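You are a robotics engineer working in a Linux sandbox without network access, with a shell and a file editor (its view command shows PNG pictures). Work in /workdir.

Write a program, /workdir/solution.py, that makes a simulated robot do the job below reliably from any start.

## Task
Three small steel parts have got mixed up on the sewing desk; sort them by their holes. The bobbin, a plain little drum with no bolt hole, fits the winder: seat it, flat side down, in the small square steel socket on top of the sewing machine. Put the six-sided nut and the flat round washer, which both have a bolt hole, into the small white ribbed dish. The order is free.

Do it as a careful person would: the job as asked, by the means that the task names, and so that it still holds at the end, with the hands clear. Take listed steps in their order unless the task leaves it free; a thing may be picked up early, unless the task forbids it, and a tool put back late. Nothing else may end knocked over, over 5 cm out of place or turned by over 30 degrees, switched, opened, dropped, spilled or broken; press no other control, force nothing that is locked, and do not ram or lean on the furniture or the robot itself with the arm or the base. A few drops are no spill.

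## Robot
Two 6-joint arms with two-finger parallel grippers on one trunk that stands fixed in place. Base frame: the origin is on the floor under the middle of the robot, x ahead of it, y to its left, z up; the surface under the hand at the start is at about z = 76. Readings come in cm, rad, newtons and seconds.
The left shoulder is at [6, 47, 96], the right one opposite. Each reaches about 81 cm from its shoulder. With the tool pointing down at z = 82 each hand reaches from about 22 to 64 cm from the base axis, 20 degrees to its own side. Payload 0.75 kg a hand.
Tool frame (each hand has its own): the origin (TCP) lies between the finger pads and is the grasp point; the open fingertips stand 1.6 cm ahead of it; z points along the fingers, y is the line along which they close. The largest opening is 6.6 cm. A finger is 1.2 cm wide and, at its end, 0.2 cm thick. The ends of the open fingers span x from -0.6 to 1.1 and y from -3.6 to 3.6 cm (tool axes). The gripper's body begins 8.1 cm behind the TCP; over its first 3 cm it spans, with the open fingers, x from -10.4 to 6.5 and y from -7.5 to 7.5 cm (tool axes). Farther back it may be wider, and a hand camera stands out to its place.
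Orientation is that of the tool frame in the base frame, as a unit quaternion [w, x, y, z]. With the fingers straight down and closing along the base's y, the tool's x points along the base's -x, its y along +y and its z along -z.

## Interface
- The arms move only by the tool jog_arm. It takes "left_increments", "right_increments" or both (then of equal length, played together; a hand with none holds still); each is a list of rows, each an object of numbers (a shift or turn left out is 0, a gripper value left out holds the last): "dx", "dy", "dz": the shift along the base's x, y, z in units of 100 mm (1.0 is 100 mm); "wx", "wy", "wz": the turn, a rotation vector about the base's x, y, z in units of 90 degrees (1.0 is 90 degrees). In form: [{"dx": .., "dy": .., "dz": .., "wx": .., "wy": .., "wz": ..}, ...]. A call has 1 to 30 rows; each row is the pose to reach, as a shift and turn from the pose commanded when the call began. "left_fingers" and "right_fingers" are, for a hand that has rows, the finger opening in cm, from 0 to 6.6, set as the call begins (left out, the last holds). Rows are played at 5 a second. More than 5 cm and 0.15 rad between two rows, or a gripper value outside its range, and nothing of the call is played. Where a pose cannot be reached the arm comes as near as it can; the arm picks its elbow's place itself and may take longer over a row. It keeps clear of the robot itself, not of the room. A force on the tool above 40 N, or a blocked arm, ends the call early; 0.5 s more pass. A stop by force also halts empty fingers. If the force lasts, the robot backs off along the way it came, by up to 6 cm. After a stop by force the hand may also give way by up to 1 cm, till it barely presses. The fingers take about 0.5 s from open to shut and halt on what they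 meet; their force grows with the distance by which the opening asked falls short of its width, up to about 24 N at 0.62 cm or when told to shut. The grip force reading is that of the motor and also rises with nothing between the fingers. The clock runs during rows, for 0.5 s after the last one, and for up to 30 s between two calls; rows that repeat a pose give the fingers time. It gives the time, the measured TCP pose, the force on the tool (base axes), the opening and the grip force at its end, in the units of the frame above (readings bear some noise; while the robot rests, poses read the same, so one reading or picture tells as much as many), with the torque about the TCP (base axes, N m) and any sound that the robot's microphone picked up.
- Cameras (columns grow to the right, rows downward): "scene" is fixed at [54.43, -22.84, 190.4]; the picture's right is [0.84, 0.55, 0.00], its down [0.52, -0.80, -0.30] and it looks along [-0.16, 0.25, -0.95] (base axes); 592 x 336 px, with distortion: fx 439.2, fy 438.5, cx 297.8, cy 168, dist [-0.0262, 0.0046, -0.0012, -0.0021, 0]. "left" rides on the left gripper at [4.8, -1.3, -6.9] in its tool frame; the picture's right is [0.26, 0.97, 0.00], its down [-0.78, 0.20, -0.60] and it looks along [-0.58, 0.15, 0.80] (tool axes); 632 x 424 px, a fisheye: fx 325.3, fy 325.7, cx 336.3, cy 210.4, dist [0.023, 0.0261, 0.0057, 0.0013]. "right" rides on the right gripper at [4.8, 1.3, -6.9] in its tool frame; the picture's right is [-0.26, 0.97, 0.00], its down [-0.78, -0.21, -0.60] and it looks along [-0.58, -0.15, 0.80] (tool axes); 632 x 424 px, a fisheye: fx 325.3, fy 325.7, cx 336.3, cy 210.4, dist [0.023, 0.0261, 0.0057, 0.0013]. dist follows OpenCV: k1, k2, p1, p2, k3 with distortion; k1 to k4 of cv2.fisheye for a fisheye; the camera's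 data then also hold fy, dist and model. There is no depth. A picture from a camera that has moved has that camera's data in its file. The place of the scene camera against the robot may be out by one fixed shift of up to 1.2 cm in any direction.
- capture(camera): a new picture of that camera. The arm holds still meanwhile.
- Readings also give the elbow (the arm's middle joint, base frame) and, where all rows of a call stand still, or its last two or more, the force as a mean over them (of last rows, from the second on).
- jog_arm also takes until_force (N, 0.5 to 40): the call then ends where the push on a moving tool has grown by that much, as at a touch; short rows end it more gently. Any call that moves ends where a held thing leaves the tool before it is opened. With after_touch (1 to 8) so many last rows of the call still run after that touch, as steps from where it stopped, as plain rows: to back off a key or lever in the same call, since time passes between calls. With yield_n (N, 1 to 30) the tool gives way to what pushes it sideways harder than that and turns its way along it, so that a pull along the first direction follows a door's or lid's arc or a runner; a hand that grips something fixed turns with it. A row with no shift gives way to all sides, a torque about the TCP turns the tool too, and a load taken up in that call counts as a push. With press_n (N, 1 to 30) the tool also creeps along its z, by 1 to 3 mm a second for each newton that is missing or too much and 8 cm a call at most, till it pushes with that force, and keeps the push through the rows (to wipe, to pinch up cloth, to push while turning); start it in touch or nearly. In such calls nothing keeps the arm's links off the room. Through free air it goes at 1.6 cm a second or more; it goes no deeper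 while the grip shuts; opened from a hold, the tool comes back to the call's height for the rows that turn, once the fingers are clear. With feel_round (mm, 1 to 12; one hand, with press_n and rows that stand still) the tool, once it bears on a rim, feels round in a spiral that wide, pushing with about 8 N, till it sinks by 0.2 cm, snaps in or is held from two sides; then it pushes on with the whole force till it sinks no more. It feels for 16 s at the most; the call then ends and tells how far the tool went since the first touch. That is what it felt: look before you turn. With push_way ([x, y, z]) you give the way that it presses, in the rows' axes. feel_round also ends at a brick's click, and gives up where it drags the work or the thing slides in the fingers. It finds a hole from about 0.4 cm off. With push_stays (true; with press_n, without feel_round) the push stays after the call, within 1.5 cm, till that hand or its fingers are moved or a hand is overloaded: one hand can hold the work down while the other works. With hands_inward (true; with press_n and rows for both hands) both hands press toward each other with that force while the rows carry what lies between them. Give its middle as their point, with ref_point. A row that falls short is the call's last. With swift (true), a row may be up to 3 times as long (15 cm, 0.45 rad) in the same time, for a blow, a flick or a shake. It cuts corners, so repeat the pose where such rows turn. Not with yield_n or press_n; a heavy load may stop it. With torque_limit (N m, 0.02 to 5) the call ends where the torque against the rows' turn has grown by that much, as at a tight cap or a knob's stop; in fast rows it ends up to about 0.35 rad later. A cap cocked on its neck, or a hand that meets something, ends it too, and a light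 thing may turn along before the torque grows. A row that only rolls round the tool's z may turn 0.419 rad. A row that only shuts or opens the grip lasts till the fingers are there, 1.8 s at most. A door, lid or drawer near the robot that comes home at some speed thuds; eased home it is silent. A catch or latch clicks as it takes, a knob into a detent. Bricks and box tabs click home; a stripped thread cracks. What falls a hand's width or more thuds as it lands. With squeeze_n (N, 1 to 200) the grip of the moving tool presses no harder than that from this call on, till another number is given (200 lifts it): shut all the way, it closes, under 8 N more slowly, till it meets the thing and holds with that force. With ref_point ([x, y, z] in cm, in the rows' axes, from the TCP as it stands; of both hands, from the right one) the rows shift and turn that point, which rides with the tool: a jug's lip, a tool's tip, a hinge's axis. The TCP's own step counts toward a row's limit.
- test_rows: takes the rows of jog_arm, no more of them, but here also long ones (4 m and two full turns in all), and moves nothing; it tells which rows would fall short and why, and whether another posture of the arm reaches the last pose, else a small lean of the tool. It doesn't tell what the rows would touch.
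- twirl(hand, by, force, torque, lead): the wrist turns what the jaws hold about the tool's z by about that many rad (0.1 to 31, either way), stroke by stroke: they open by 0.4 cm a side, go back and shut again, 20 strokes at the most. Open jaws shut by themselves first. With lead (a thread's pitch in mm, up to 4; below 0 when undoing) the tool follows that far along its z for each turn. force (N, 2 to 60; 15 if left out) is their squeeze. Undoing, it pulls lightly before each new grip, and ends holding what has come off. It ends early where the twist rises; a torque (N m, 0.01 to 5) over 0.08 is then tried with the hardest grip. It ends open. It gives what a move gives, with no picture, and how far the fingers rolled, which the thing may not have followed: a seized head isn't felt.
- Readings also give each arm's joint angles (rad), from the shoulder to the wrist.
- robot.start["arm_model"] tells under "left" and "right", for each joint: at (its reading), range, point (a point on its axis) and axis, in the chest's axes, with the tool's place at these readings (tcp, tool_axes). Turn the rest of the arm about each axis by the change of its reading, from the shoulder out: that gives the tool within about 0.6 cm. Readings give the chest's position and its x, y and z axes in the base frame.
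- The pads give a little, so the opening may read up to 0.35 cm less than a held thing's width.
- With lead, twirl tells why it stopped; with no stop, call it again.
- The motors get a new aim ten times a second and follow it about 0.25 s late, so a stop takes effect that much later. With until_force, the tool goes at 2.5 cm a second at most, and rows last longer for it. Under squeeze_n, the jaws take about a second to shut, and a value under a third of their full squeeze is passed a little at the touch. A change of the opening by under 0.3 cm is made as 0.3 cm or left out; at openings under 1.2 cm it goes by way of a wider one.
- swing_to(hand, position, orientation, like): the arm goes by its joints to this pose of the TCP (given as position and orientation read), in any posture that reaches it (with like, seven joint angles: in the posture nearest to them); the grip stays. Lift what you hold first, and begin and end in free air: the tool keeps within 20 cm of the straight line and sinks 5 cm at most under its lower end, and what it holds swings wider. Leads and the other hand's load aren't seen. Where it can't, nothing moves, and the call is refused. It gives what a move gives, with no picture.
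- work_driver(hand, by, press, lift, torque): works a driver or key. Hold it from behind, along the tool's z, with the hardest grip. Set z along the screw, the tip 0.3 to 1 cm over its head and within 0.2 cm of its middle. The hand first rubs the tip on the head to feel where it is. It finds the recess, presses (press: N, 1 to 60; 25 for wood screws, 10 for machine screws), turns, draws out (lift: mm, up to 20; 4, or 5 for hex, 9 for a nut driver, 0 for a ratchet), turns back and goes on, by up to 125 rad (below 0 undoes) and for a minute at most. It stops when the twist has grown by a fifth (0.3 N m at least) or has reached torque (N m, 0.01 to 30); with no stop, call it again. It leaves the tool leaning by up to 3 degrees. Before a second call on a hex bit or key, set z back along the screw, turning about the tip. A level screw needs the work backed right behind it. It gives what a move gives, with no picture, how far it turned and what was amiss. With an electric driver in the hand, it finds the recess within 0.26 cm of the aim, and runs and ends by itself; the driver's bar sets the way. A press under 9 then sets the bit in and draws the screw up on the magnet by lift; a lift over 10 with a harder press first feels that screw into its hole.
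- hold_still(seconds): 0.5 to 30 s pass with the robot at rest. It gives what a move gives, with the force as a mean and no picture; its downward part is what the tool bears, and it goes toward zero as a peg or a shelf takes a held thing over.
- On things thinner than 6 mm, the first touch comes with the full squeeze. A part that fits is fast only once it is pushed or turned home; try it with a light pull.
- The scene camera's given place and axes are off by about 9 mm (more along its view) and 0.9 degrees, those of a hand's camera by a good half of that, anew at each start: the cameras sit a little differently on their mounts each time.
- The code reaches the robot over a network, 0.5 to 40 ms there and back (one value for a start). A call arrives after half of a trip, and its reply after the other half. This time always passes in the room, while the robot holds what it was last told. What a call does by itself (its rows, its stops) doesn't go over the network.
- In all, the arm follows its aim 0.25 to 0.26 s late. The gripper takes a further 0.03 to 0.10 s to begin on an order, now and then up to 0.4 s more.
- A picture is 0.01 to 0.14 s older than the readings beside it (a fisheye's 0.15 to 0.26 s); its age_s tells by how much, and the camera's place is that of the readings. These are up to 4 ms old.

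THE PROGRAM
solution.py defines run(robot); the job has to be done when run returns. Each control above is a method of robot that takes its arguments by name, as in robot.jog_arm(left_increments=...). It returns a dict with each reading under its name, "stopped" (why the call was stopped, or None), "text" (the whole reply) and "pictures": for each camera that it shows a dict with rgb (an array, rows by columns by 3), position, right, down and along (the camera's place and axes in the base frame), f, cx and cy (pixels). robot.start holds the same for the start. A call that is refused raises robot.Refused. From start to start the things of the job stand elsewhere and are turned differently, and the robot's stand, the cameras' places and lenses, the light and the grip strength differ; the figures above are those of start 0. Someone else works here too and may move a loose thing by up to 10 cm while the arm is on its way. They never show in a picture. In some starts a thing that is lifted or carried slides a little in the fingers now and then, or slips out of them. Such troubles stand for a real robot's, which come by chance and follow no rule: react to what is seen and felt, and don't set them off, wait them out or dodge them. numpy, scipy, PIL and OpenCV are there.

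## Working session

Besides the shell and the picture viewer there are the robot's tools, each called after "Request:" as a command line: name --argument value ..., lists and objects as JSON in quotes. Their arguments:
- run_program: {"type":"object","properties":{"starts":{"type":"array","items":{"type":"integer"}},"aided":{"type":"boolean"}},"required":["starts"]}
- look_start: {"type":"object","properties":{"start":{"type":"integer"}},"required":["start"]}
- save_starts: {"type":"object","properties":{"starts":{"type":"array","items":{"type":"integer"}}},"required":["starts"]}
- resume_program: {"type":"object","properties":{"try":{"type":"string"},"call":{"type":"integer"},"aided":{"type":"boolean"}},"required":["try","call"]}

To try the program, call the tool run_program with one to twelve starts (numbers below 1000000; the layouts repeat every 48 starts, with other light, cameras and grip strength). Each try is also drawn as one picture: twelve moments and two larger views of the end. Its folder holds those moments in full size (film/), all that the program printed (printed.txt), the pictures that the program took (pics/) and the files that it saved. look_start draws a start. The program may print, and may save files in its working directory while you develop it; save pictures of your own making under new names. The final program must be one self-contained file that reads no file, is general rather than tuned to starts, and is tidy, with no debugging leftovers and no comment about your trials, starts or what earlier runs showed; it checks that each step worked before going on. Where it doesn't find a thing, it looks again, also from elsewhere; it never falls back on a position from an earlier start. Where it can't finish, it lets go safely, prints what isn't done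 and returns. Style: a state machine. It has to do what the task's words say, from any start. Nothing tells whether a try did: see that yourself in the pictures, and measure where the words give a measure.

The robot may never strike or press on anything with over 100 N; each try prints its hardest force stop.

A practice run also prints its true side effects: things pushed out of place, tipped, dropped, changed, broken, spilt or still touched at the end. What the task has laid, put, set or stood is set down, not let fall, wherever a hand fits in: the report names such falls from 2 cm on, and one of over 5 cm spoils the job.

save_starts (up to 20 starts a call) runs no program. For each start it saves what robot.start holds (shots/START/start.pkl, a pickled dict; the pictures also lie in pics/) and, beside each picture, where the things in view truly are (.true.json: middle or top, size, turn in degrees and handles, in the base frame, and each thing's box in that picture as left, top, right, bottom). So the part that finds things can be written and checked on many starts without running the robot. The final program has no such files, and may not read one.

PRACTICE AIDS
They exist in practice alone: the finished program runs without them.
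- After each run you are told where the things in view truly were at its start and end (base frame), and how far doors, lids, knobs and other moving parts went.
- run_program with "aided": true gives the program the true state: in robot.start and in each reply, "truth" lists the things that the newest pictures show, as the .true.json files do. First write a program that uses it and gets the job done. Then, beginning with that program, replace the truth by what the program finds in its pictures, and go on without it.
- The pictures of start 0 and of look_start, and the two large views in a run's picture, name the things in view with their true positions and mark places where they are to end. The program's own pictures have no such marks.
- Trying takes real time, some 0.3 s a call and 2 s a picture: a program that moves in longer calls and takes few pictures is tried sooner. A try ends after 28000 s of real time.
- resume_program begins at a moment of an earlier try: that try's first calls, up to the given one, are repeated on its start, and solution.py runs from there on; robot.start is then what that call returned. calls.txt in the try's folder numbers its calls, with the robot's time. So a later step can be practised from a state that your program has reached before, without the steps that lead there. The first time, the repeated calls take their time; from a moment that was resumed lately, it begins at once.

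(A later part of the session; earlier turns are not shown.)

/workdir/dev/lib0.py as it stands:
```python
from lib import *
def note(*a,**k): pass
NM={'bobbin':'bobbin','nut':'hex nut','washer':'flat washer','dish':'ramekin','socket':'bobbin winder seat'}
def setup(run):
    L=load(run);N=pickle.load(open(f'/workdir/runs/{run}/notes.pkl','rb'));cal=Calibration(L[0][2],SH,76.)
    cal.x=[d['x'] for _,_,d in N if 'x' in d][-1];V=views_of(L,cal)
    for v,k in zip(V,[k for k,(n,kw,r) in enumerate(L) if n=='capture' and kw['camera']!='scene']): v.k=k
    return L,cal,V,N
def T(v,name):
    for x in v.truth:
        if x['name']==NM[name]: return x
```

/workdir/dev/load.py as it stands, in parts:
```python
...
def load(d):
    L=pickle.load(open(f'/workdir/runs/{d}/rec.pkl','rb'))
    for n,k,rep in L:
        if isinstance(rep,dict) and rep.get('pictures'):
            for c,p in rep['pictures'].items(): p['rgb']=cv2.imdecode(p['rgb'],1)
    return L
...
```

Request:
run_program --starts '[3026,3076,3129,3180,3229,3278,3329,3378,3427,3478,3527,3576]'

```text
start 3026: the program ran to its end; ended at 312 s after 155 calls; force stops 0; side effects: none; picture: runs/029_start3026/film.png
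truly, at the start (base frame, cm): bobbin middle [36.8, 0.0, 76.6], turned 138.0 degrees; bobbin winder seat top [47.2, 13.0, 102.0], turned -90.0 degrees; hex nut middle [37.4, 4.7, 76.4], turned -17.0 degrees; ramekin middle [39.9, -12.1, 78.3], turned 108.0 degrees; flat washer middle [26.5, -12.8, 76.1], turned -97.0 degrees; sewing machine run button middle [43.9, 38.0, 93.0], slid to -0.0 (shut 0.0, open 0.3); thread spool middle [33.0, 55.0, 78.2], turned -90.0 degrees; sewing machine winder lever middle [50.9, 9.5, 102.7], slid to 0.0 (shut 0.0, open 1.2); sewing machine handwheel middle [49.0, 5.8, 96.0], turned to 0.0 degrees (shut 0.0, open 360.0); sewing machine middle [49.0, 25.0, 91.5], turned -90.0 degrees; sewing machine stitch dial middle [42.0, 12.5, 92.0], turned to 0.0 degrees (shut 0.0, open 180.0)
truly, at the end (base frame, cm): bobbin middle [47.3, 13.2, 102.6], turned 154.0 degrees; bobbin winder seat top [47.2, 13.0, 102.0], turned -90.0 degrees; hex nut middle [41.6, -12.6, 77.2], turned -83.0 degrees; ramekin middle [39.9, -12.1, 78.3], turned 108.0 degrees; flat washer middle [39.4, -11.1, 76.9], turned -157.0 degrees; sewing machine run button middle [43.9, 38.0, 93.0], slid to -0.0 (shut 0.0, open 0.3); sewing machine middle [49.0, 25.0, 91.5], turned -90.0 degrees; battery charger middle [47.0, -40.0, 77.7], turned -90.0 degrees; flat battery middle [33.0, -29.0, 76.7], turned -90.0 degrees; sewing machine stitch dial middle [42.0, 12.5, 92.0], turned to 0.0 degrees (shut 0.0, open 180.0)
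truly, parts that move: sewing machine run button slides from 0 (shut) to 3 (open) mm: -0 at the start, -0 to -0 on the way, -0 at the end; sewing machine winder lever slides from 0 (shut) to 12 (open) mm: 0 at the start, 0 to 0 on the way, 0 at the end; sewing machine handwheel turns from 0 (shut) to 360 (open) degrees: 0 at the start, 0 to 0 on the way, -0 at the end; sewing machine stitch dial turns from 0 (shut) to 180 (open) degrees: 0 at the start, 0 to 0 on the way, 0 at the end; sewing machine power switch slides from 0 (shut) to 12 (open) mm: -0 at the start, -0 to -0 on the way, -0 at the end

start 3076: the program ran to its end; ended at 280 s after 137 calls; force stops 0; side effects: none; picture: runs/029_start3076/film.png
truly, at the start (base frame, cm): bobbin middle [30.8, 3.6, 76.6], turned -137.0 degrees; bobbin winder seat top [47.2, 13.0, 102.0], turned -90.0 degrees; hex nut middle [36.0, -2.5, 76.4], turned 62.0 degrees; ramekin middle [43.2, -13.9, 78.3], turned 148.0 degrees; flat washer middle [28.9, -17.4, 76.1], turned 137.0 degrees; sewing machine run button middle [43.9, 38.0, 93.0], slid to -0.0 (shut 0.0, open 0.3); thread spool middle [33.0, 55.0, 78.2], turned -90.0 degrees; sewing machine winder lever middle [50.9, 9.5, 102.7], slid to 0.0 (shut 0.0, open 1.2); sewing machine handwheel middle [49.0, 5.8, 96.0], turned to 0.0 degrees (shut 0.0, open 360.0); sewing machine middle [49.0, 25.0, 91.5], turned -90.0 degrees; sewing machine stitch dial middle [42.0, 12.5, 92.0], turned to 0.0 degrees (shut 0.0, open 180.0)
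truly, at the end (base frame, cm): bobbin middle [47.2, 12.9, 102.6], turned -120.0 degrees; bobbin winder seat top [47.2, 13.0, 102.0], turned -90.0 degrees; hex nut middle [43.3, -15.1, 77.2], turned 39.0 degrees; ramekin middle [43.2, -13.9, 78.3], turned 148.0 degrees; flat washer middle [43.1, -12.4, 76.9], turned 75.0 degrees; sewing machine run button middle [43.9, 38.0, 93.0], slid to -0.0 (shut 0.0, open 0.3); thread spool middle [33.0, 55.0, 78.2], turned -90.0 degrees; sewing machine middle [49.0, 25.0, 91.5], turned -90.0 degrees; sewing machine stitch dial middle [42.0, 12.5, 92.0], turned to 0.0 degrees (shut 0.0, open 180.0); flat battery middle [33.0, -29.0, 76.7], turned -90.0 degrees; battery charger middle [47.0, -40.0, 77.7], turned -90.0 degrees; sewing machine winder lever middle [50.9, 9.5, 102.7], slid to 0.0 (shut 0.0, open 1.2)
truly, parts that move: sewing machine run button slides from 0 (shut) to 3 (open) mm: -0 at the start, -0 to -0 on the way, -0 at the end; sewing machine winder lever slides from 0 (shut) to 12 (open) mm: 0 at the start, 0 to 0 on the way, 0 at the end; sewing machine handwheel turns from 0 (shut) to 360 (open) degrees: 0 at the start, 0 to 0 on the way, 0 at the end; sewing machine stitch dial turns from 0 (shut) to 180 (open) degrees: 0 at the start, 0 to 0 on the way, 0 at the end; sewing machine power switch slides from 0 (shut) to 12 (open) mm: -0 at the start, -0 to -0 on the way, -0 at the end

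start 3129: the program ran to its end; ended at 310 s after 141 calls; force stops 0; side effects: none; picture: runs/029_start3129/film.png
truly, at the start (base frame, cm): bobbin middle [43.5, -5.0, 76.6], turned -111.0 degrees; bobbin winder seat top [52.2, 8.0, 102.0], turned -90.0 degrees; hex nut middle [26.9, -8.6, 76.4], turned 78.0 degrees; ramekin middle [52.5, -12.0, 78.3], turned -145.0 degrees; flat washer middle [36.7, -21.1, 76.1], turned -28.0 degrees; sewing machine run button middle [48.8, 33.0, 93.0], slid to -0.0 (shut 0.0, open 0.3); thread spool middle [38.0, 50.0, 78.2], turned -90.0 degrees; sewing machine winder lever middle [55.9, 4.5, 102.7], slid to 0.0 (shut 0.0, open 1.2); sewing machine handwheel middle [54.0, 0.8, 96.0], turned to 0.0 degrees (shut 0.0, open 360.0); sewing machine stitch dial middle [47.0, 7.5, 92.0], turned to 0.0 degrees (shut 0.0, open 180.0)
truly, at the end (base frame, cm): bobbin middle [52.2, 8.0, 102.6], turned -148.0 degrees; bobbin winder seat top [52.2, 8.0, 102.0], turned -90.0 degrees; hex nut middle [51.6, -12.6, 77.3], turned 72.0 degrees; ramekin middle [52.4, -12.0, 78.3], turned -146.0 degrees; flat washer middle [53.2, -11.0, 76.9], turned -78.0 degrees; sewing machine run button middle [48.8, 33.0, 93.0], slid to -0.0 (shut 0.0, open 0.3); thread spool middle [38.0, 50.0, 78.2], turned -90.0 degrees; flat battery middle [38.0, -34.0, 76.7], turned -90.0 degrees; flat battery middle [38.0, -30.0, 76.7], turned -82.0 degrees
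truly, parts that move: sewing machine run button slides from 0 (shut) to 3 (open) mm: -0 at the start, -0 to -0 on the way, -0 at the end; sewing machine winder lever slides from 0 (shut) to 12 (open) mm: 0 at the start, 0 to 0 on the way, 0 at the end; sewing machine handwheel turns from 0 (shut) to 360 (open) degrees: 0 at the start, 0 to 0 on the way, 0 at the end; sewing machine stitch dial turns from 0 (shut) to 180 (open) degrees: 0 at the start, 0 to 0 on the way, 0 at the end; sewing machine power switch slides from 0 (shut) to 12 (open) mm: -0 at the start, -0 to -0 on the way, -0 at the end

start 3180: the program ran to its end; ended at 343 s after 165 calls; force stops 0; side effects: none; picture: runs/029_start3180/film.png
truly, at the start (base frame, cm): bobbin middle [40.0, 12.4, 76.6], turned -70.0 degrees; bobbin winder seat top [52.2, 8.0, 102.0], turned -90.0 degrees; hex nut middle [38.3, 4.8, 76.4], turned 97.0 degrees; ramekin middle [40.6, -10.5, 78.3], turned -108.0 degrees; flat washer middle [35.3, 0.3, 76.1], turned 140.0 degrees; sewing machine stitch dial middle [47.0, 7.5, 92.0], turned to 0.0 degrees (shut 0.0, open 180.0); sewing machine winder lever middle [55.9, 4.5, 102.7], slid to 0.0 (shut 0.0, open 1.2); sewing machine handwheel middle [54.0, 0.8, 96.0], turned to 0.0 degrees (shut 0.0, open 360.0); sewing machine run button middle [48.8, 33.0, 93.0], slid to -0.0 (shut 0.0, open 0.3); flat battery middle [38.0, -34.0, 76.7], turned -90.0 degrees; sewing machine middle [54.0, 20.0, 91.5], turned -90.0 degrees; flat battery middle [38.0, -30.0, 76.7], turned -82.0 degrees; battery charger middle [52.0, -45.0, 77.7], turned -90.0 degrees
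truly, at the end (base frame, cm): bobbin middle [52.2, 8.0, 102.6], turned 168.0 degrees; bobbin winder seat top [52.2, 8.0, 102.0], turned -90.0 degrees; hex nut middle [40.9, -20.9, 77.2], turned -1.0 degrees; ramekin middle [40.0, -19.5, 78.3], turned -107.0 degrees; flat washer middle [40.5, -18.2, 76.9], turned -59.0 degrees; sewing machine run button middle [48.9, 33.0, 93.0], slid to -0.0 (shut 0.0, open 0.3); thread spool middle [38.0, 50.0, 78.2], turned -90.0 degrees; flat battery middle [38.0, -34.0, 76.7], turned -90.0 degrees; flat battery middle [38.0, -30.0, 76.7], turned -82.0 degrees
truly, parts that move: sewing machine stitch dial turns from 0 (shut) to 180 (open) degrees: 0 at the start, 0 to 0 on the way, 0 at the end; sewing machine winder lever slides from 0 (shut) to 12 (open) mm: 0 at the start, 0 to 0 on the way, 0 at the end; sewing machine handwheel turns from 0 (shut) to 360 (open) degrees: 0 at the start, 0 to 0 on the way, 0 at the end; sewing machine run button slides from 0 (shut) to 3 (open) mm: -0 at the start, -0 to -0 on the way, -0 at the end; sewing machine power switch slides from 0 (shut) to 12 (open) mm: -0 at the start, -0 to -0 on the way, -0 at the end

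start 3229: the program ran to its end; ended at 314 s after 141 calls; force stops 0; side effects: none; picture: runs/029_start3229/film.png
truly, at the start (base frame, cm): bobbin middle [33.9, 13.3, 76.6], turned -39.0 degrees; bobbin winder seat top [57.2, 8.0, 102.0], turned -90.0 degrees; hex nut middle [33.1, 1.1, 76.4], turned -168.0 degrees; ramekin middle [53.9, -16.7, 78.3], turned -59.0 degrees; flat washer middle [43.1, -11.0, 76.1], turned 133.0 degrees; thread spool middle [43.0, 50.0, 78.2], turned -90.0 degrees; flat battery middle [43.0, -34.0, 76.7], turned -90.0 degrees; flat battery middle [43.0, -30.0, 76.7], turned -82.0 degrees
truly, at the end (base frame, cm): bobbin middle [57.2, 8.0, 102.6], turned 18.0 degrees; bobbin winder seat top [57.2, 8.0, 102.0], turned -90.0 degrees; hex nut middle [53.6, -14.8, 77.2], turned 159.0 degrees; ramekin middle [53.9, -16.7, 78.3], turned -59.0 degrees; flat washer middle [55.0, -16.8, 76.9], turned 133.0 degrees; thread spool middle [43.0, 50.0, 78.2], turned -90.0 degrees; flat battery middle [43.0, -34.0, 76.7], turned -90.0 degrees
truly, parts that move: sewing machine stitch dial turns from 0 (shut) to 180 (open) degrees: 0 at the start, 0 to 0 on the way, 0 at the end; sewing machine run button slides from 0 (shut) to 3 (open) mm: -0 at the start, -0 to -0 on the way, -0 at the end; sewing machine winder lever slides from 0 (shut) to 12 (open) mm: 0 at the start, 0 to 0 on the way, 0 at the end; sewing machine handwheel turns from 0 (shut) to 360 (open) degrees: 0 at the start, 0 to 0 on the way, 0 at the end; sewing machine power switch slides from 0 (shut) to 12 (open) mm: -0 at the start, -0 to -0 on the way, -0 at the end

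start 3278: the program ran to its end; ended at 284 s after 146 calls; force stops 0; side effects: none; picture: runs/029_start3278/film.png
truly, at the start (base frame, cm): bobbin middle [34.9, -0.7, 76.6], turned 134.0 degrees; bobbin winder seat top [47.2, 8.0, 102.0], turned -90.0 degrees; hex nut middle [35.3, -11.1, 76.4], turned 148.0 degrees; ramekin middle [45.5, -12.7, 78.3], turned -165.0 degrees; flat washer middle [29.6, -13.8, 76.1], turned 105.0 degrees; sewing machine run button middle [43.8, 33.0, 93.0], slid to -0.0 (shut 0.0, open 0.3); sewing machine winder lever middle [50.9, 4.5, 102.7], slid to 0.0 (shut 0.0, open 1.2); sewing machine handwheel middle [49.0, 0.8, 96.0], turned to 0.0 degrees (shut 0.0, open 360.0); thread spool middle [33.0, 50.0, 78.2], turned -90.0 degrees; sewing machine stitch dial middle [42.0, 7.5, 92.0], turned to 0.0 degrees (shut 0.0, open 180.0); sewing machine middle [49.0, 20.0, 91.5], turned -90.0 degrees
truly, at the end (base frame, cm): bobbin middle [47.5, 8.2, 102.6], turned 54.0 degrees; bobbin winder seat top [47.2, 8.0, 102.0], turned -90.0 degrees; hex nut middle [44.6, -13.4, 77.2], turned 163.0 degrees; ramekin middle [45.5, -12.7, 78.3], turned -165.0 degrees; flat washer middle [45.5, -11.3, 76.9], turned 51.0 degrees; sewing machine run button middle [43.9, 33.0, 93.0], slid to -0.0 (shut 0.0, open 0.3); thread spool middle [33.0, 50.0, 78.2], turned -90.0 degrees; flat battery middle [33.0, -34.0, 76.7], turned -90.0 degrees; battery charger middle [47.0, -45.0, 77.7], turned -90.0 degrees; flat battery middle [33.0, -30.0, 76.7], turned -82.0 degrees; sewing machine middle [49.0, 20.0, 91.5], turned -90.0 degrees
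truly, parts that move: sewing machine run button slides from 0 (shut) to 3 (open) mm: -0 at the start, -0 to -0 on the way, -0 at the end; sewing machine winder lever slides from 0 (shut) to 12 (open) mm: 0 at the start, 0 to 0 on the way, 0 at the end; sewing machine handwheel turns from 0 (shut) to 360 (open) degrees: 0 at the start, 0 to 0 on the way, -0 at the end; sewing machine stitch dial turns from 0 (shut) to 180 (open) degrees: 0 at the start, 0 to 0 on the way, 0 at the end; sewing machine power switch slides from 0 (shut) to 12 (open) mm: -0 at the start, -0 to -0 on the way, -0 at the end

start 3329: the program ran to its end; ended at 287 s after 140 calls; force stops 0; side effects: none; picture: runs/029_start3329/film.png
truly, at the start (base frame, cm): bobbin middle [31.8, 0.0, 76.6], turned 37.0 degrees; bobbin winder seat top [47.2, 8.0, 102.0], turned -90.0 degrees; hex nut middle [27.9, 0.2, 76.4], turned -172.0 degrees; ramekin middle [44.8, -21.3, 78.3], turned -38.0 degrees; flat washer middle [25.0, -6.5, 76.1], turned 121.0 degrees; sewing machine run button middle [43.8, 33.0, 93.0], slid to -0.0 (shut 0.0, open 0.3); sewing machine winder lever middle [50.9, 4.5, 102.7], slid to 0.0 (shut 0.0, open 1.2); sewing machine handwheel middle [49.0, 0.8, 96.0], turned to 0.0 degrees (shut 0.0, open 360.0); thread spool middle [33.0, 50.0, 78.2], turned -90.0 degrees; sewing machine stitch dial middle [42.0, 7.5, 92.0], turned to 0.0 degrees (shut 0.0, open 180.0); sewing machine middle [49.0, 20.0, 91.5], turned -90.0 degrees
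truly, at the end (base frame, cm): bobbin middle [47.2, 7.8, 102.6], turned -6.0 degrees; bobbin winder seat top [47.2, 8.0, 102.0], turned -90.0 degrees; hex nut middle [44.0, -21.0, 77.3], turned 163.0 degrees; ramekin middle [44.8, -21.3, 78.3], turned -38.0 degrees; flat washer middle [45.8, -22.3, 76.9], turned 101.0 degrees; sewing machine run button middle [43.9, 33.0, 93.0], slid to -0.0 (shut 0.0, open 0.3); thread spool middle [33.0, 50.0, 78.2], turned -90.0 degrees; flat battery middle [33.0, -34.0, 76.7], turned -90.0 degrees; battery charger middle [47.0, -45.0, 77.7], turned -90.0 degrees; flat battery middle [33.0, -30.0, 76.7], turned -82.0 degrees; sewing machine middle [49.0, 20.0, 91.5], turned -90.0 degrees
truly, parts that move: sewing machine run button slides from 0 (shut) to 3 (open) mm: -0 at the start, -0 to -0 on the way, -0 at the end; sewing machine winder lever slides from 0 (shut) to 12 (open) mm: 0 at the start, 0 to 0 on the way, 0 at the end; sewing machine handwheel turns from 0 (shut) to 360 (open) degrees: 0 at the start, 0 to 0 on the way, -0 at the end; sewing machine stitch dial turns from 0 (shut) to 180 (open) degrees: 0 at the start, 0 to 0 on the way, 0 at the end; sewing machine power switch slides from 0 (shut) to 12 (open) mm: -0 at the start, -0 to -0 on the way, -0 at the end

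start 3378: the program ran to its end; ended at 318 s after 152 calls; force stops 0; side effects: none; picture: runs/029_start3378/film.png
truly, at the start (base frame, cm): bobbin middle [40.3, 11.6, 76.6], turned -94.0 degrees; bobbin winder seat top [52.2, 13.0, 102.0], turned -90.0 degrees; hex nut middle [28.2, 1.9, 76.4], turned -177.0 degrees; ramekin middle [51.5, -15.4, 78.3], turned 11.0 degrees; flat washer middle [33.6, -15.9, 76.1], turned 70.0 degrees; sewing machine run button middle [48.8, 38.0, 93.0], slid to -0.0 (shut 0.0, open 0.3); thread spool middle [38.0, 55.0, 78.2], turned -90.0 degrees; sewing machine middle [54.0, 25.0, 91.5], turned -90.0 degrees; flat battery middle [38.0, -29.0, 76.7], turned -90.0 degrees
truly, at the end (base frame, cm): bobbin middle [52.2, 12.9, 102.6], turned 130.0 degrees; bobbin winder seat top [52.2, 13.0, 102.0], turned -90.0 degrees; hex nut middle [51.0, -14.6, 77.4], turned 154.0 degrees; ramekin middle [51.5, -15.4, 78.3], turned 11.0 degrees; flat washer middle [52.6, -15.4, 76.9], turned 90.0 degrees; sewing machine run button middle [48.9, 38.0, 93.0], slid to -0.0 (shut 0.0, open 0.3); thread spool middle [38.0, 55.0, 78.2], turned -90.0 degrees; sewing machine middle [54.0, 25.0, 91.5], turned -90.0 degrees; flat battery middle [38.0, -29.0, 76.7], turned -90.0 degrees
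truly, parts that move: sewing machine run button slides from 0 (shut) to 3 (open) mm: -0 at the start, -0 to -0 on the way, -0 at the end; sewing machine stitch dial turns from 0 (shut) to 180 (open) degrees: 0 at the start, 0 to 0 on the way, 0 at the end; sewing machine winder lever slides from 0 (shut) to 12 (open) mm: 0 at the start, 0 to 0 on the way, 0 at the end; sewing machine handwheel turns from 0 (shut) to 360 (open) degrees: 0 at the start, 0 to 0 on the way, 0 at the end; sewing machine power switch slides from 0 (shut) to 12 (open) mm: -0 at the start, -0 to -0 on the way, -0 at the end

start 3427: the program ran to its end; ended at 286 s after 133 calls; force stops 0; side effects: none; picture: runs/029_start3427/film.png
truly, at the start (base frame, cm): bobbin middle [27.8, 8.1, 76.6], turned 164.0 degrees; bobbin winder seat top [52.2, 8.0, 102.0], turned -90.0 degrees; hex nut middle [37.6, -8.6, 76.4], turned -102.0 degrees; ramekin middle [49.3, -5.3, 78.3], turned 63.0 degrees; flat washer middle [27.9, -3.0, 76.1], turned -53.0 degrees; thread spool middle [38.0, 50.0, 78.2], turned -90.0 degrees; flat battery middle [38.0, -34.0, 76.7], turned -90.0 degrees; flat battery middle [38.0, -30.0, 76.7], turned -82.0 degrees; battery charger middle [52.0, -45.0, 77.7], turned -90.0 degrees
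truly, at the end (base frame, cm): bobbin middle [52.1, 7.9, 102.6], turned -142.0 degrees; bobbin winder seat top [52.2, 8.0, 102.0], turned -90.0 degrees; hex nut middle [50.7, -3.8, 77.4], turned -103.0 degrees; ramekin middle [49.1, -5.7, 78.3], turned 64.0 degrees; flat washer middle [49.2, -5.0, 76.9], turned -123.0 degrees; sewing machine run button middle [48.9, 33.0, 93.0], slid to -0.0 (shut 0.0, open 0.3); thread spool middle [38.0, 50.0, 78.2], turned -90.0 degrees; flat battery middle [38.0, -34.0, 76.7], turned -90.0 degrees; flat battery middle [38.0, -30.0, 76.7], turned -82.0 degrees
truly, parts that move: sewing machine stitch dial turns from 0 (shut) to 180 (open) degrees: 0 at the start, 0 to 0 on the way, 0 at the end; sewing machine run button slides from 0 (shut) to 3 (open) mm: -0 at the start, -0 to -0 on the way, -0 at the end; sewing machine winder lever slides from 0 (shut) to 12 (open) mm: 0 at the start, 0 to 0 on the way, 0 at the end; sewing machine handwheel turns from 0 (shut) to 360 (open) degrees: 0 at the start, 0 to 0 on the way, -0 at the end; sewing machine power switch slides from 0 (shut) to 12 (open) mm: -0 at the start, -0 to -0 on the way, -0 at the end

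start 3478: the program ran to its end; ended at 341 s after 155 calls; force stops 0; side effects: none; picture: runs/029_start3478/film.png
truly, at the start (base frame, cm): bobbin middle [42.8, 17.4, 76.6], turned 81.0 degrees; bobbin winder seat top [52.2, 8.0, 102.0], turned -90.0 degrees; hex nut middle [34.0, 7.9, 76.4], turned 103.0 degrees; ramekin middle [46.4, -20.1, 78.3], turned -47.0 degrees; flat washer middle [44.0, -7.1, 76.1], turned 162.0 degrees; sewing machine run button middle [48.8, 33.0, 93.0], slid to -0.0 (shut 0.0, open 0.3); thread spool middle [38.0, 50.0, 78.2], turned -90.0 degrees; flat battery middle [38.0, -34.0, 76.7], turned -90.0 degrees; flat battery middle [38.0, -30.0, 76.7], turned -82.0 degrees; battery charger middle [52.0, -45.0, 77.7], turned -90.0 degrees
truly, at the end (base frame, cm): bobbin middle [52.2, 8.0, 102.6], turned 2.0 degrees; bobbin winder seat top [52.2, 8.0, 102.0], turned -90.0 degrees; hex nut middle [45.3, -22.0, 77.2], turned -108.0 degrees; ramekin middle [46.4, -20.1, 78.3], turned -47.0 degrees; flat washer middle [46.2, -19.0, 76.9], turned 168.0 degrees; sewing machine run button middle [48.9, 33.0, 93.0], slid to -0.0 (shut 0.0, open 0.3); flat battery middle [38.0, -34.0, 76.7], turned -90.0 degrees; flat battery middle [38.0, -30.0, 76.7], turned -82.0 degrees
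truly, parts that move: sewing machine run button slides from 0 (shut) to 3 (open) mm: -0 at the start, -0 to -0 on the way, -0 at the end; sewing machine stitch dial turns from 0 (shut) to 180 (open) degrees: 0 at the start, 0 to 0 on the way, 0 at the end; sewing machine winder lever slides from 0 (shut) to 12 (open) mm: 0 at the start, 0 to 0 on the way, 0 at the end; sewing machine handwheel turns from 0 (shut) to 360 (open) degrees: 0 at the start, 0 to 0 on the way, -0 at the end; sewing machine power switch slides from 0 (shut) to 12 (open) mm: -0 at the start, -0 to -0 on the way, -0 at the end

start 3527: the program ran to its end; ended at 318 s after 166 calls; force stops 0; side effects: washer  was dropped, not set down; picture: runs/029_start3527/film.png
truly, at the start (base frame, cm): bobbin middle [32.8, 17.1, 76.6], turned 138.0 degrees; bobbin winder seat top [47.2, 13.0, 102.0], turned -90.0 degrees; hex nut middle [31.0, 5.1, 76.4], turned -115.0 degrees; ramekin middle [48.1, -0.9, 78.3], turned -66.0 degrees; flat washer middle [36.0, -13.9, 76.1], turned -2.0 degrees; thread spool middle [33.0, 55.0, 78.2], turned -90.0 degrees; sewing machine middle [49.0, 25.0, 91.5], turned -90.0 degrees; battery charger middle [47.0, -40.0, 77.7], turned -90.0 degrees; flat battery middle [33.0, -29.0, 76.7], turned -90.0 degrees; sewing machine stitch dial middle [42.0, 12.5, 92.0], turned to 0.0 degrees (shut 0.0, open 180.0); blunt pencil middle [35.5, -66.5, 76.4], turned -86.0 degrees; sewing machine winder lever middle [50.9, 9.5, 102.7], slid to 0.0 (shut 0.0, open 1.2); flat battery middle [33.0, -25.0, 76.7], turned -82.0 degrees
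truly, at the end (base frame, cm): bobbin middle [47.0, 12.9, 102.6], turned -3.0 degrees; bobbin winder seat top [47.2, 13.0, 102.0], turned -90.0 degrees; hex nut middle [48.4, -5.7, 77.2], turned -136.0 degrees; ramekin middle [47.9, -6.8, 78.3], turned -66.0 degrees; flat washer middle [50.5, 1.4, 76.1], turned -110.0 degrees; sewing machine run button middle [43.9, 38.0, 93.0], slid to -0.0 (shut 0.0, open 0.3); thread spool middle [33.0, 55.0, 78.2], turned -90.0 degrees; sewing machine middle [49.0, 25.0, 91.5], turned -90.0 degrees; sewing machine stitch dial middle [42.0, 12.5, 92.0], turned to 0.0 degrees (shut 0.0, open 180.0); flat battery middle [33.0, -29.0, 76.7], turned -90.0 degrees; battery charger middle [47.0, -40.0, 77.7], turned -90.0 degrees; sewing machine winder lever middle [50.9, 9.5, 102.7], slid to 0.0 (shut 0.0, open 1.2)
truly, parts that move: sewing machine stitch dial turns from 0 (shut) to 180 (open) degrees: 0 at the start, 0 to 0 on the way, 0 at the end; sewing machine winder lever slides from 0 (shut) to 12 (open) mm: 0 at the start, 0 to 0 on the way, 0 at the end; sewing machine handwheel turns from 0 (shut) to 360 (open) degrees: 0 at the start, 0 to 0 on the way, -0 at the end; sewing machine run button slides from 0 (shut) to 3 (open) mm: -0 at the start, -0 to -0 on the way, -0 at the end; sewing machine power switch slides from 0 (shut) to 12 (open) mm: -0 at the start, -0 to -0 on the way, -0 at the end
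Not done: the washer is not in the dish.

start 3576: the program ran to its end; ended at 305 s after 148 calls; force stops 0; side effects: none; picture: runs/029_start3576/film.png
truly, at the start (base frame, cm): bobbin middle [34.1, -3.5, 76.6], turned 24.0 degrees; bobbin winder seat top [47.2, 8.0, 102.0], turned -90.0 degrees; hex nut middle [27.1, 1.2, 76.4], turned 18.0 degrees; ramekin middle [43.3, -5.6, 78.3], turned 12.0 degrees; flat washer middle [24.7, -11.8, 76.1], turned -52.0 degrees; sewing machine run button middle [43.9, 33.0, 93.0], slid to -0.0 (shut 0.0, open 0.3); sewing machine winder lever middle [50.9, 4.5, 102.7], slid to 0.0 (shut 0.0, open 1.2); sewing machine handwheel middle [49.0, 0.8, 96.0], turned to 0.0 degrees (shut 0.0, open 360.0); thread spool middle [33.0, 50.0, 78.2], turned -90.0 degrees; sewing machine stitch dial middle [42.0, 7.5, 92.0], turned to 0.0 degrees (shut 0.0, open 180.0); sewing machine middle [49.0, 20.0, 91.5], turned -90.0 degrees
truly, at the end (base frame, cm): bobbin middle [47.0, 8.1, 102.6], turned 51.0 degrees; bobbin winder seat top [47.2, 8.0, 102.0], turned -90.0 degrees; hex nut middle [43.1, -6.8, 77.4], turned -40.0 degrees; ramekin middle [43.1, -6.0, 78.3], turned 11.0 degrees; flat washer middle [43.4, -4.8, 76.9], turned -166.0 degrees; sewing machine run button middle [43.9, 33.0, 93.0], slid to -0.0 (shut 0.0, open 0.3); thread spool middle [33.0, 50.0, 78.2], turned -90.0 degrees; flat battery middle [33.0, -34.0, 76.7], turned -90.0 degrees; battery charger middle [47.0, -45.0, 77.7], turned -90.0 degrees; flat battery middle [33.0, -30.0, 76.7], turned -82.0 degrees; sewing machine middle [49.0, 20.0, 91.5], turned -90.0 degrees
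truly, parts that move: sewing machine run button slides from 0 (shut) to 3 (open) mm: -0 at the start, -0 to -0 on the way, -0 at the end; sewing machine winder lever slides from 0 (shut) to 12 (open) mm: 0 at the start, 0 to 0 on the way, 0 at the end; sewing machine handwheel turns from 0 (shut) to 360 (open) degrees: 0 at the start, 0 to 0 on the way, -0 at the end; sewing machine stitch dial turns from 0 (shut) to 180 (open) degrees: 0 at the start, 0 to 0 on the way, 0 at the end; sewing machine power switch slides from 0 (shut) to 12 (open) mm: -0 at the start, -0 to -0 on the way, -0 at the end
```

View /workdir/runs/029_start3527/film.png

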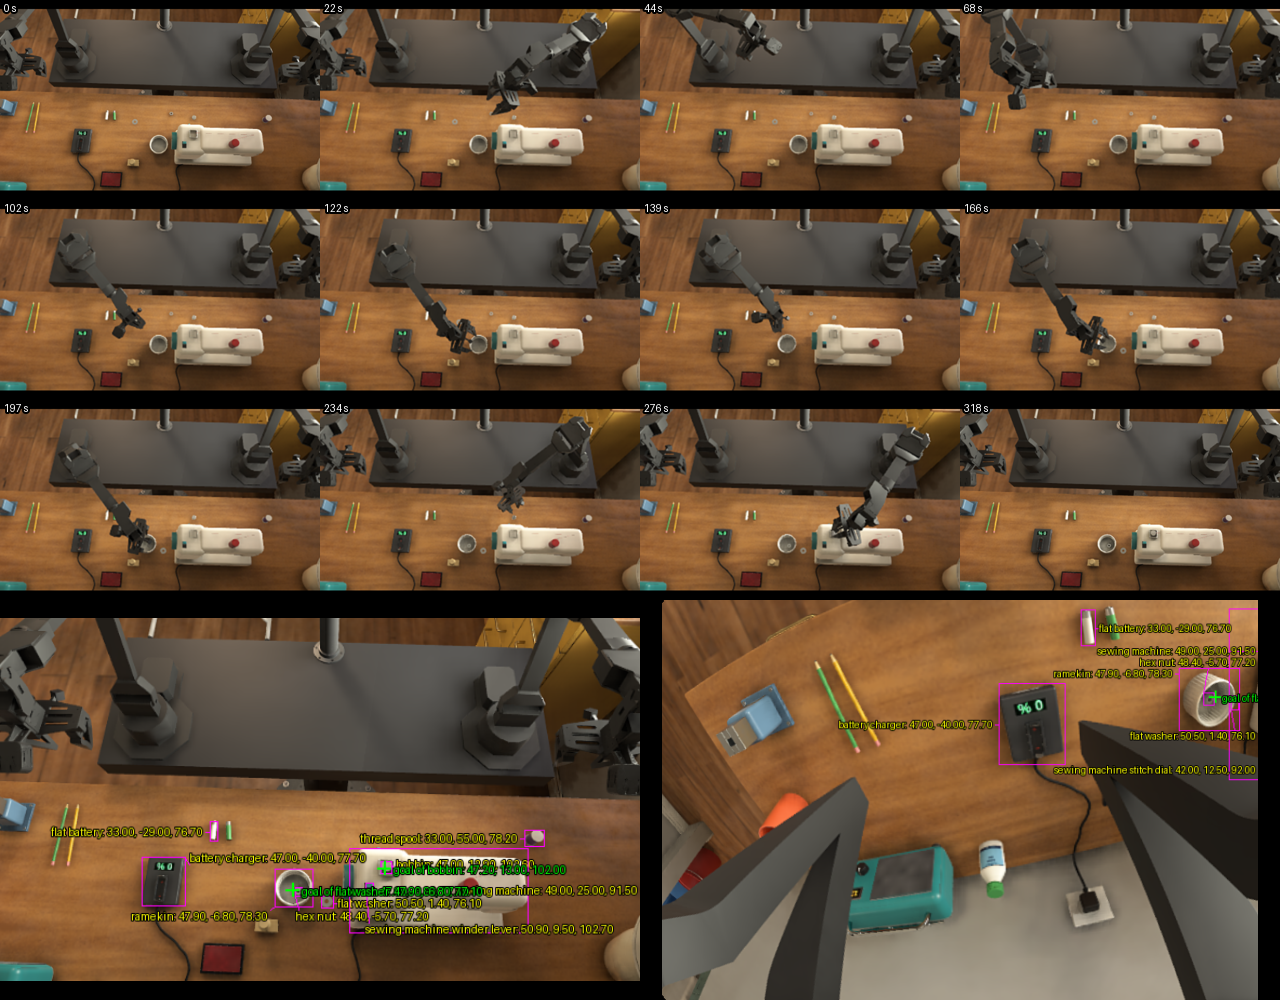

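```bash
cd /workdir && ls runs/029_start3527 runs/029_start3527/pics | head -30; sed -n 34,100p runs/029_start3527/calls.txt | cut -c1-170; cat dev/drops.py dev/strip.py
```

```text
runs/029_start3527:
calls.txt
film
film.png
pics
printed.txt
solution.py

runs/029_start3527/pics:
000_left.json
000_left.png
000_right.json
000_right.png
000_scene.json
000_scene.png
003_left.json
003_left.png
006_left.json
006_left.png
008_left.json
008_left.png
011_left.json
011_left.png
013_left.json
013_left.png
016_left.json
016_left.png
018_left.json
018_left.png
021_left.json
34 68.1 s jog_arm
35 68.1 s capture
36 71.5 s jog_arm
37 91.8 s jog_arm
38 97.1 s jog_arm
39 97.2 s capture
40 100.1 s jog_arm
41 100.1 s capture
42 102.4 s jog_arm
43 103.5 s jog_arm
44 104.7 s jog_arm
45 105.8 s jog_arm
46 106.9 s jog_arm
47 108.0 s jog_arm
48 109.2 s jog_arm
49 110.5 s jog_arm
50 111.6 s jog_arm
51 113.9 s jog_arm
52 114.6 s swing_to
53 116.0 s jog_arm
54 117.7 s jog_arm
55 122.1 s jog_arm
56 122.1 s capture
57 124.3 s jog_arm
58 128.0 s jog_arm
59 128.0 s capture
60 131.0 s jog_arm
61 131.0 s capture
62 133.3 s jog_arm
63 134.4 s jog_arm
64 135.6 s jog_arm
65 136.7 s jog_arm
66 137.8 s jog_arm
67 138.9 s jog_arm
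68 140.1 s jog_arm
69 141.4 s jog_arm
70 142.5 s jog_arm
71 146.4 s jog_arm
72 146.4 s capture
73 149.2 s jog_arm
74 149.2 s capture
75 152.1 s jog_arm
76 152.1 s capture
77 156.0 s jog_arm
78 156.7 s swing_to
79 158.0 s jog_arm
80 159.8 s jog_arm
81 162.4 s jog_arm
82 162.4 s capture
83 166.0 s jog_arm
84 170.1 s jog_arm
85 170.1 s capture
86 173.2 s jog_arm
87 173.2 s capture
88 175.6 s jog_arm
89 176.7 s jog_arm
90 177.8 s jog_arm
91 179.0 s jog_arm
92 180.7 s jog_arm
93 181.8 s jog_arm
94 186.8 s jog_arm
95 186.8 s capture
96 189.1 s jog_arm
97 190.9 s jog_arm
98 192.8 s jog_arm
99 195.5 s jog_arm
100 196.8 s jog_arm
from lib0 import *
for pre in sys.argv[1:]:
  for d in sorted(glob.glob(f'/workdir/runs/{pre}*'),key=lambda s:int(s.split('start')[1])):
    L=pickle.load(open(d+'/rec.pkl','rb'))
    for k,(n,kw,r) in enumerate(L):
        if isinstance(r,dict) and 'left the tool' in r.get('text','') and n=='jog_arm':
            side='left' if 'left_increments' in kw else 'right';P=lambda r:np.array(r[side+'_position'])
            j=k-1
            while L[j][0]=='capture': j-=1
            g=L[j][2][side+'_finger_gap'];name='flat washer' if g>2.3 else 'hex nut' if g<1.86 else 'bobbin'
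            x=[[(x['centre'],x['tilt']) for x in rr.get('truth',[]) if x['name']==name] for _,_,rr in L[k:k+14] if isinstance(rr,dict)];x=[a[0] for a in x if a]
            print(d[14:],k,name,'from',P(L[j][2]),'stop',P(r),r['stopped'][:18],'of',len(kw[side+'_increments']),'->',x[:1],x[-1:],[l for l in r['text'].split('\n') if 'sound' in l or 'thud' in l])
import cv2,glob,sys,numpy as np,json
run,lo=sys.argv[1],int(sys.argv[2]);hi=int(sys.argv[3]) if len(sys.argv)>3 else 999;out=sys.argv[4] if len(sys.argv)>4 else 'm0'
tiles=[]
for f in sorted(glob.glob(f'/workdir/runs/{run}/pics/*.png')):
    n=int(f.split('/')[-1][:3])
    if lo<=n<=hi:
        im=cv2.imread(f);t=im[70:250,215:455].copy();cv2.putText(t,str(n),(3,16),0,0.55,(0,255,255),2);tiles.append(t)
while len(tiles)%7: tiles.append(tiles[0]*0)
cv2.imwrite(f'/workdir/pics/{out}.png',np.vstack([np.hstack(tiles[i:i+7]) for i in range(0,len(tiles),7)]))
```

```bash
cd /workdir && python - <<'EOF'
import cv2,numpy as np,glob,json
fs=[glob.glob(f'runs/029_start3527/pics/{n:03d}_*.png')[0] for n in (41,56,72,74,76,82)]
t=[cv2.resize(cv2.imread(f),None,fx=.66,fy=.66) for f in fs]
cv2.imwrite('pics/m0.png',np.vstack([np.hstack(t[:3]),np.hstack(t[3:])]))
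for f in fs: j=json.load(open(f[:-3]+'json'));print(f[-14:],np.round(j['position'],1),np.round(j['along'],2))
EOF
cd dev; python drops.py 015 016 017 018 019 020 021 022 024 026 027 028 2>&1 | cut -c1-210; cat ../src/e_plan.py
```

```text
015_start0 61 flat washer from [ 50.   -20.31 107.58] stop [ 46.78 -28.99 111.21] stopped in row 9 ( of 17 -> [([48.8, -27.9, 76.1], 0)] [([48.8, -27.9, 76.1], 0)] ['heard: thud']
015_start0 90 flat washer from [ 48.75 -28.6   86.1 ] stop [ 49.24 -20.5   88.92] stopped in row 6 ( of 12 -> [([49.4, -23.1, 76.1], 0)] [([49.4, -23.1, 76.1], 0)] ['heard: thud']
015_start5 62 flat washer from [ 49.95 -19.77 106.37] stop [ 48.63 -24.19 108.26] stopped in row 6 ( of 17 -> [([51.1, -23.9, 76.1], 0)] [([51.1, -23.9, 76.1], 0)] ['heard: thud']
015_start5 108 flat washer from [ 41.71 -37.06 113.72] stop [ 36.91 -41.9  115.1 ] stopped in row 6 ( of 17 -> [([29.6, -47.3, 76.1], 0)] [([29.6, -47.3, 76.1], 0)] ['heard: thud']
015_start5 185 hex nut from [ 50.54 -13.53  94.19] stop [ 50.44 -18.89 104.41] stopped in row 7 ( of 11 -> [([52.2, -21.8, 76.4], 180)] [([52.2, -21.8, 76.4], 180)] ['heard: thud']
015_start39 69 flat washer from [ 58.38 -19.61  84.99] stop [ 57.55 -20.4   89.83] stopped in row 15  of 30 -> [([59.1, -20.3, 76.9], 0)] [([59.1, -20.3, 76.9], 0)] ['heard: thud']
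016_start5 51 flat washer from [ 26.17 -13.21  77.56] stop [ 44.43 -11.67  86.73] stopped in row 17  of 23 -> [([39.3, -10.0, 76.1], 0)] [([39.3, -10.0, 76.1], 0)] []
016_start40 54 flat washer from [ 30.16 -48.77  85.  ] stop [ 28.93 -46.91  92.57] stopped in row 9 ( of 12 -> [([28.1, -48.0, 76.1], 0)] [([28.1, -48.0, 76.1], 0)] ['heard: thud']
017_start10 54 flat washer from [42.73 -1.16 77.33] stop [ 50.95 -11.32  84.17] stopped in row 15  of 18 -> [([54.8, 0.3, 76.1], 180)] [([54.8, 0.3, 76.1], 180)] []
018_start5 50 flat washer from [ 26.06 -12.97  77.57] stop [ 31.01 -12.41  87.86] stopped in row 7 ( of 23 -> [([27.0, -12.3, 76.1], 0)] [([27.0, -12.3, 76.1], 0)] []
018_start18 240 bobbin from [ 51.81  13.7  103.73] stop [ 51.04  15.92 108.55] stopped in row 7 ( of 9 -> [([52.1, 13.2, 102.6], 0)] [([52.1, 13.2, 102.6], 0)] []
019_start26 89 flat washer from [ 23.48 -17.29  77.61] stop [ 24.54 -17.34  85.7 ] stopped in row 5 ( of 16 -> [([23.9, -17.4, 76.1], 0)] [([23.9, -17.4, 76.1], 0)] []
020_start42 51 flat washer from [ 43.02 -12.77  77.84] stop [ 48.1  -14.84  87.29] stopped in row 7 ( of 16 -> [([44.3, -14.3, 76.1], 0)] [([44.3, -14.3, 76.1], 0)] ['heard: thud']
020_start44 50 flat washer from [28.47 -9.19 77.7 ] stop [31.84 -9.59 87.22] stopped in row 8 ( of 21 -> [([28.7, -7.3, 76.1], 180)] [([28.7, -7.3, 76.1], 180)] []
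024_start1274 50 flat washer from [ 24.16 -16.48  77.61] stop [ 37.32 -13.84  88.33] stopped in row 10  of 17 -> [([33.6, -14.0, 76.1], 0)] [([33.6, -14.0, 76.1], 0)] ['heard: thud']
027_start133 50 flat washer from [ 43.95 -16.27  77.77] stop [ 45.09 -14.35  86.72] stopped in row 6 ( of 13 -> [([43.9, -16.2, 76.1], 0)] [([43.9, -16.2, 76.1], 0)] []
027_start133 77 flat washer from [38.77 -7.74 84.26] stop [38.63 -7.25 79.96] stopped in row 6 ( of 9 -> [([38.6, -7.3, 76.9], 0)] [([38.6, -7.3, 76.9], 0)] []


# ---------------------------------------------------------------- planning

def withdrawn(tcp, axes, distance):
    """Where the tool is on its way in or out: first a little straight up, then back along the fingers."""
    return tcp + min(distance, 1.2) * UP - max(distance - 1.2, 0) * axes[..., 2]


def grasp_position(place, axes, tip_height, overlap):
    """The TCP that puts the pads' lowest `overlap` cm beside a part, their lowest corner `tip_height` over its foot."""
    pad = apply(axes[..., None, :, :], PAD)
    lowest = pad[..., 2].min(-1, keepdims=True)
    low = (pad[..., 2] <= lowest + overlap)[..., None]
    return place - (pad * low).sum(-2) / low.sum(-2) * [1, 1, 0] + (tip_height - lowest) * UP


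class Room:
    """What is known of the things around, and how well an arm's posture keeps clear of them."""

    def __init__(self, calibration):
        self.calibration = calibration
        self.machine, self.things = None, {}
        self.random = np.random.default_rng(0)

    def distance(self, points, ignore=None):
        found = [box_distance(points, *box) for box in ROBOT_BOXES]
        if self.machine is not None:
            local = (points - self.machine[:3]) @ turn(2, self.machine[3])
            found += [box_distance(local, *box) for box in MACHINE_BOXES]
        for name, pose in self.things.items():
            if name != ignore:
                shape, offset = SHAPES[name], points - pose[:3]
                section = np.stack([np.hypot(offset[..., 0], offset[..., 1]), offset[..., 2]], -1)
                inner = DISH_WALL if name == "dish" else -shape.radius
                found.append(box_distance(section, (inner, -5), (shape.radius, shape.height)))
        return np.min(found, 0)

    def clearance(self, side, q, gap, ignore=None):
        """For each posture: the room about the arm and about the fingers, and the height of both over the desk."""
        q = q + self.calibration.offsets(side)[:6]
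        (tcp, axes), (elbow, wrist, _) = forward(SHOULDER[side], q), arm_frames(SHOULDER[side], q)
        body, fingers = (tcp[:, None] + points @ np.swapaxes(axes, 1, 2) for points in
                         (HAND_BODY, np.vstack([finger_points(gap, -1), finger_points(gap, 1)])))
        forearm = elbow[:, None] + np.linspace(0.2, 1, 6)[:, None] * (wrist - elbow)[:, None]
        return np.array([np.minimum(self.distance(body).min(1), self.distance(forearm).min(1) - LINK_RADIUS),
                         self.distance(fingers, ignore).min(1),
                         body[..., 2].min(1) - self.calibration.desk, fingers[..., 2].min(1) - self.calibration.desk])

    def strain(self, side, q, gap, ignore=None):
        """The cost of each posture: it grows near things and near the joints' ends, and is infinite at them."""
        with np.errstate(invalid="ignore"):
            slack = np.minimum(q - JOINT_LOW, JOINT_HIGH - q).min(1)
            able = slack > 0
        cost = np.full(len(q), np.inf)
        if able.any():
            body, fingers, height, _ = self.clearance(side, q[able], gap, ignore)
            cost[able] = np.where((body > 1.0) & (fingers > 0.05) & (height > 1.8), 0, np.inf) + sum(
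                weight * np.maximum(1 - value / wanted, 0) ** 2 for value, wanted, weight in
                ((body, 4.0, 6), (fingers, 1.5, 6), (height, 8.0, 3), (slack[able], 0.2, 2),
                 (q[able, 2] - JOINT_LOW[2], 0.65, 10)))
        return cost

    def stance(self, side, tcp, axes, gap, ignore=None):
        """The cost of each tool pose, with the way in to it."""
        cost = np.zeros(len(tcp))
        for distance in (0, 4, HOVER):
            able = np.isfinite(cost)
            q = self.calibration.joints(side, withdrawn(tcp[able], axes[able], distance), axes[able])
            cost[able] = np.maximum(cost[able], self.strain(side, q, gap, ignore))
        return cost

    def route(self, side, start, goal, gap):
        """Joint waypoints from start to goal that keep clear of things: the shortest way over random postures."""
        if not np.isfinite([start, goal]).all():
            raise Setback(f"a pose is out of the {side} arm's reach")
        ends = self.clearance(side, np.array([start, goal]), gap)
        wanted = np.array([3.5, 3.5, 9.0, 8.0])[:, None]

        def clear(q):
            near = [np.abs((q - end) * JOINT_WEIGHT).max(1) for end in (start, goal)]
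            needed = np.minimum(wanted, np.minimum(*(ends[:, [k]] - 0.4 + 5 * near[k] for k in (0, 1))))
            return (self.clearance(side, q, gap) >= needed).all(0)

        for spread in (0.2, 0.35, 0.5):
            vias = start + self.random.uniform(-0.1, 1.1, (120, 1)) * (goal - start)
            vias = np.clip(vias + self.random.normal(0, spread, vias.shape) * [0.7, 1, 1, 0.5, 1, 0.5],
                           JOINT_LOW + 0.1, JOINT_HIGH - 0.1)
            nodes = np.vstack([start, goal, vias[clear(vias)]])
            lengths = np.linalg.norm((nodes[:, None] - nodes) * JOINT_WEIGHT, axis=2) + 0.05
            passed = set()
            for _ in range(150):
                total, before = dijkstra(lengths, indices=0, return_predecessors=True)
                if not np.isfinite(total[1]):
                    break
                way = [1]
                while way[0]:
                    way.insert(0, before[way[0]])
                for a, b in set(zip(way, way[1:])) - passed:
                    if clear(np.linspace(nodes[a], nodes[b], int(lengths[a, b] / 0.03) + 2)).all():
                        passed.add((a, b))
                    else:
                        lengths[a, b] = lengths[b, a] = np.inf
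                if passed.issuperset(zip(way, way[1:])):
                    return nodes[way[1:]]
        raise Setback(f"no clear way for the {side} arm")

    def viewpoint(self, side, target, sight, distance, near):
        """The posture from which the camera best sees the target along `sight` from that far, and its cost."""
        asides = (-0.2, -0.35, -0.6) if distance < 18 else (-0.25, -0.4)
        heading, lean, aside, depth = (a.ravel() for a in np.meshgrid(
            np.radians(np.arange(0, 360, 15)), np.radians(np.arange(-60, 50, 10)), asides, (0.8, 1, 1.4, 2)))
        eye, _ = self.calibration.mount(side)
        axes, ray = tool_axes(heading, lean), unit(np.c_[aside, np.full(len(aside), -eye[1] / 9), np.ones(len(aside))])
        tcp = target - apply(axes, eye + ray * (depth * distance)[:, None])
        q = self.calibration.joints(side, tcp, axes)
        cost = (6 * np.arccos(np.clip(apply(axes, ray) @ unit(np.asarray(sight, float)), -1, 1))
                + 3 * np.abs(np.log(depth)) + 0.3 * np.linalg.norm((q - near) * JOINT_WEIGHT, axis=1))
        best = np.argsort(cost)[:600]
        cost = cost[best] + self.strain(side, q[best], WIDE_OPEN)
        cost[np.isnan(cost)] = np.inf
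        return q[best[cost.argmin()]], cost.min()Traceback (most recent call last):
  File "<stdin>", line 2, in <module>
IndexError: list index out of range
```

```bash
cd /workdir && ls runs/029_start3527/pics/*.png | cut -d/ -f4 | tr '\n' ' '; python - <<'EOF'
import cv2,numpy as np,glob,json
fs=[f for f in sorted(glob.glob('runs/029_start3527/pics/*.png')) if 39<=int(f.split('/')[-1][:3])<=84][-9:]
t=[cv2.resize(cv2.imread(f),None,fx=.6,fy=.6) for f in fs]
while len(t)%3:t.append(t[0]*0)
cv2.imwrite('pics/m0.png',np.vstack([np.hstack(t[i:i+3]) for i in range(0,len(t),3)]))
for f in fs: j=json.load(open(f[:-3]+'json'));print(f[-14:],np.round(j['position'],1),np.round(j['along'],2))
EOF
```

```text
000_left.png 000_right.png 000_scene.png 003_left.png 006_left.png 008_left.png 011_left.png 013_left.png 016_left.png 018_left.png 021_left.png 026_right.png 028_right.png 031_right.png 033_right.png 036_right.png 039_right.png 041_right.png 044_right.png 050_right.png 052_right.png 071_right.png 074_right.png 077_right.png 090_right.png 092_right.png 094_right.png 101_right.png 105_right.png 107_right.png 117_right.png 125_right.png 131_left.png 134_left.png 136_left.png 138_left.png 142_left.png 144_left.png 158_left.png 159_left.png 161_left.png 163_left.png 165_left.png 167_left.png 169_left.png 171_left.png 173_left.png 175_left.png 177_left.png 180_left.png 182_left.png 190_left.png 192_left.png 195_left.png /039_right.png [ 38.6  -3.8 122.5] [ 0.08 -0.08 -0.99]
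/041_right.png [ 51.  -25.7 121.6] [-0.16 -0.18 -0.97]
/044_right.png [ 29.7 -28.  122.6] [ 0.47  0.04 -0.88]
/050_right.png [ 33.9 -11.2  93.8] [ 0.39 -0.39 -0.84]
/052_right.png [ 33.3 -10.8  88.7] [ 0.39 -0.39 -0.83]
/071_right.png [49.5 -3.3 95.2] [-0.16 -0.08 -0.98]
/074_right.png [36.5 -7.2 92.9] [-0.04 -0.62 -0.78]
/077_right.png [36.6 -6.7 89. ] [-0.02 -0.6  -0.8 ]
```

```bash
cd /workdir && python - <<'EOF'
import cv2,numpy as np,glob,json
fs=[glob.glob(f'runs/029_start3527/pics/{n:03d}_*.png')[0] for n in (52,71,77,90,92,94,101)][:7]
fs=fs[1:]
t=[cv2.resize(cv2.imread(f),None,fx=.66,fy=.66) for f in fs]
cv2.imwrite('pics/m0.png',np.vstack([np.hstack(t[i:i+3]) for i in range(0,len(t),3)]))
for f in fs: j=json.load(open(f[:-3]+'json'));print(f[-14:],np.round(j['position'],1),np.round(j['along'],2))
EOF
```

```text
/071_right.png [49.5 -3.3 95.2] [-0.16 -0.08 -0.98]
/077_right.png [36.6 -6.7 89. ] [-0.02 -0.6  -0.8 ]
/090_right.png [49.3 -0.4 91.6] [-0.18 -0.27 -0.95]
/092_right.png [ 50.8  -5.5 103.2] [-0.18 -0.1  -0.98]
/094_right.png [ 57.  -10.2 103.8] [-0.08  0.12 -0.99]
/101_right.png [ 51.1  -5.8 104.2] [-0.16 -0.08 -0.98]
```

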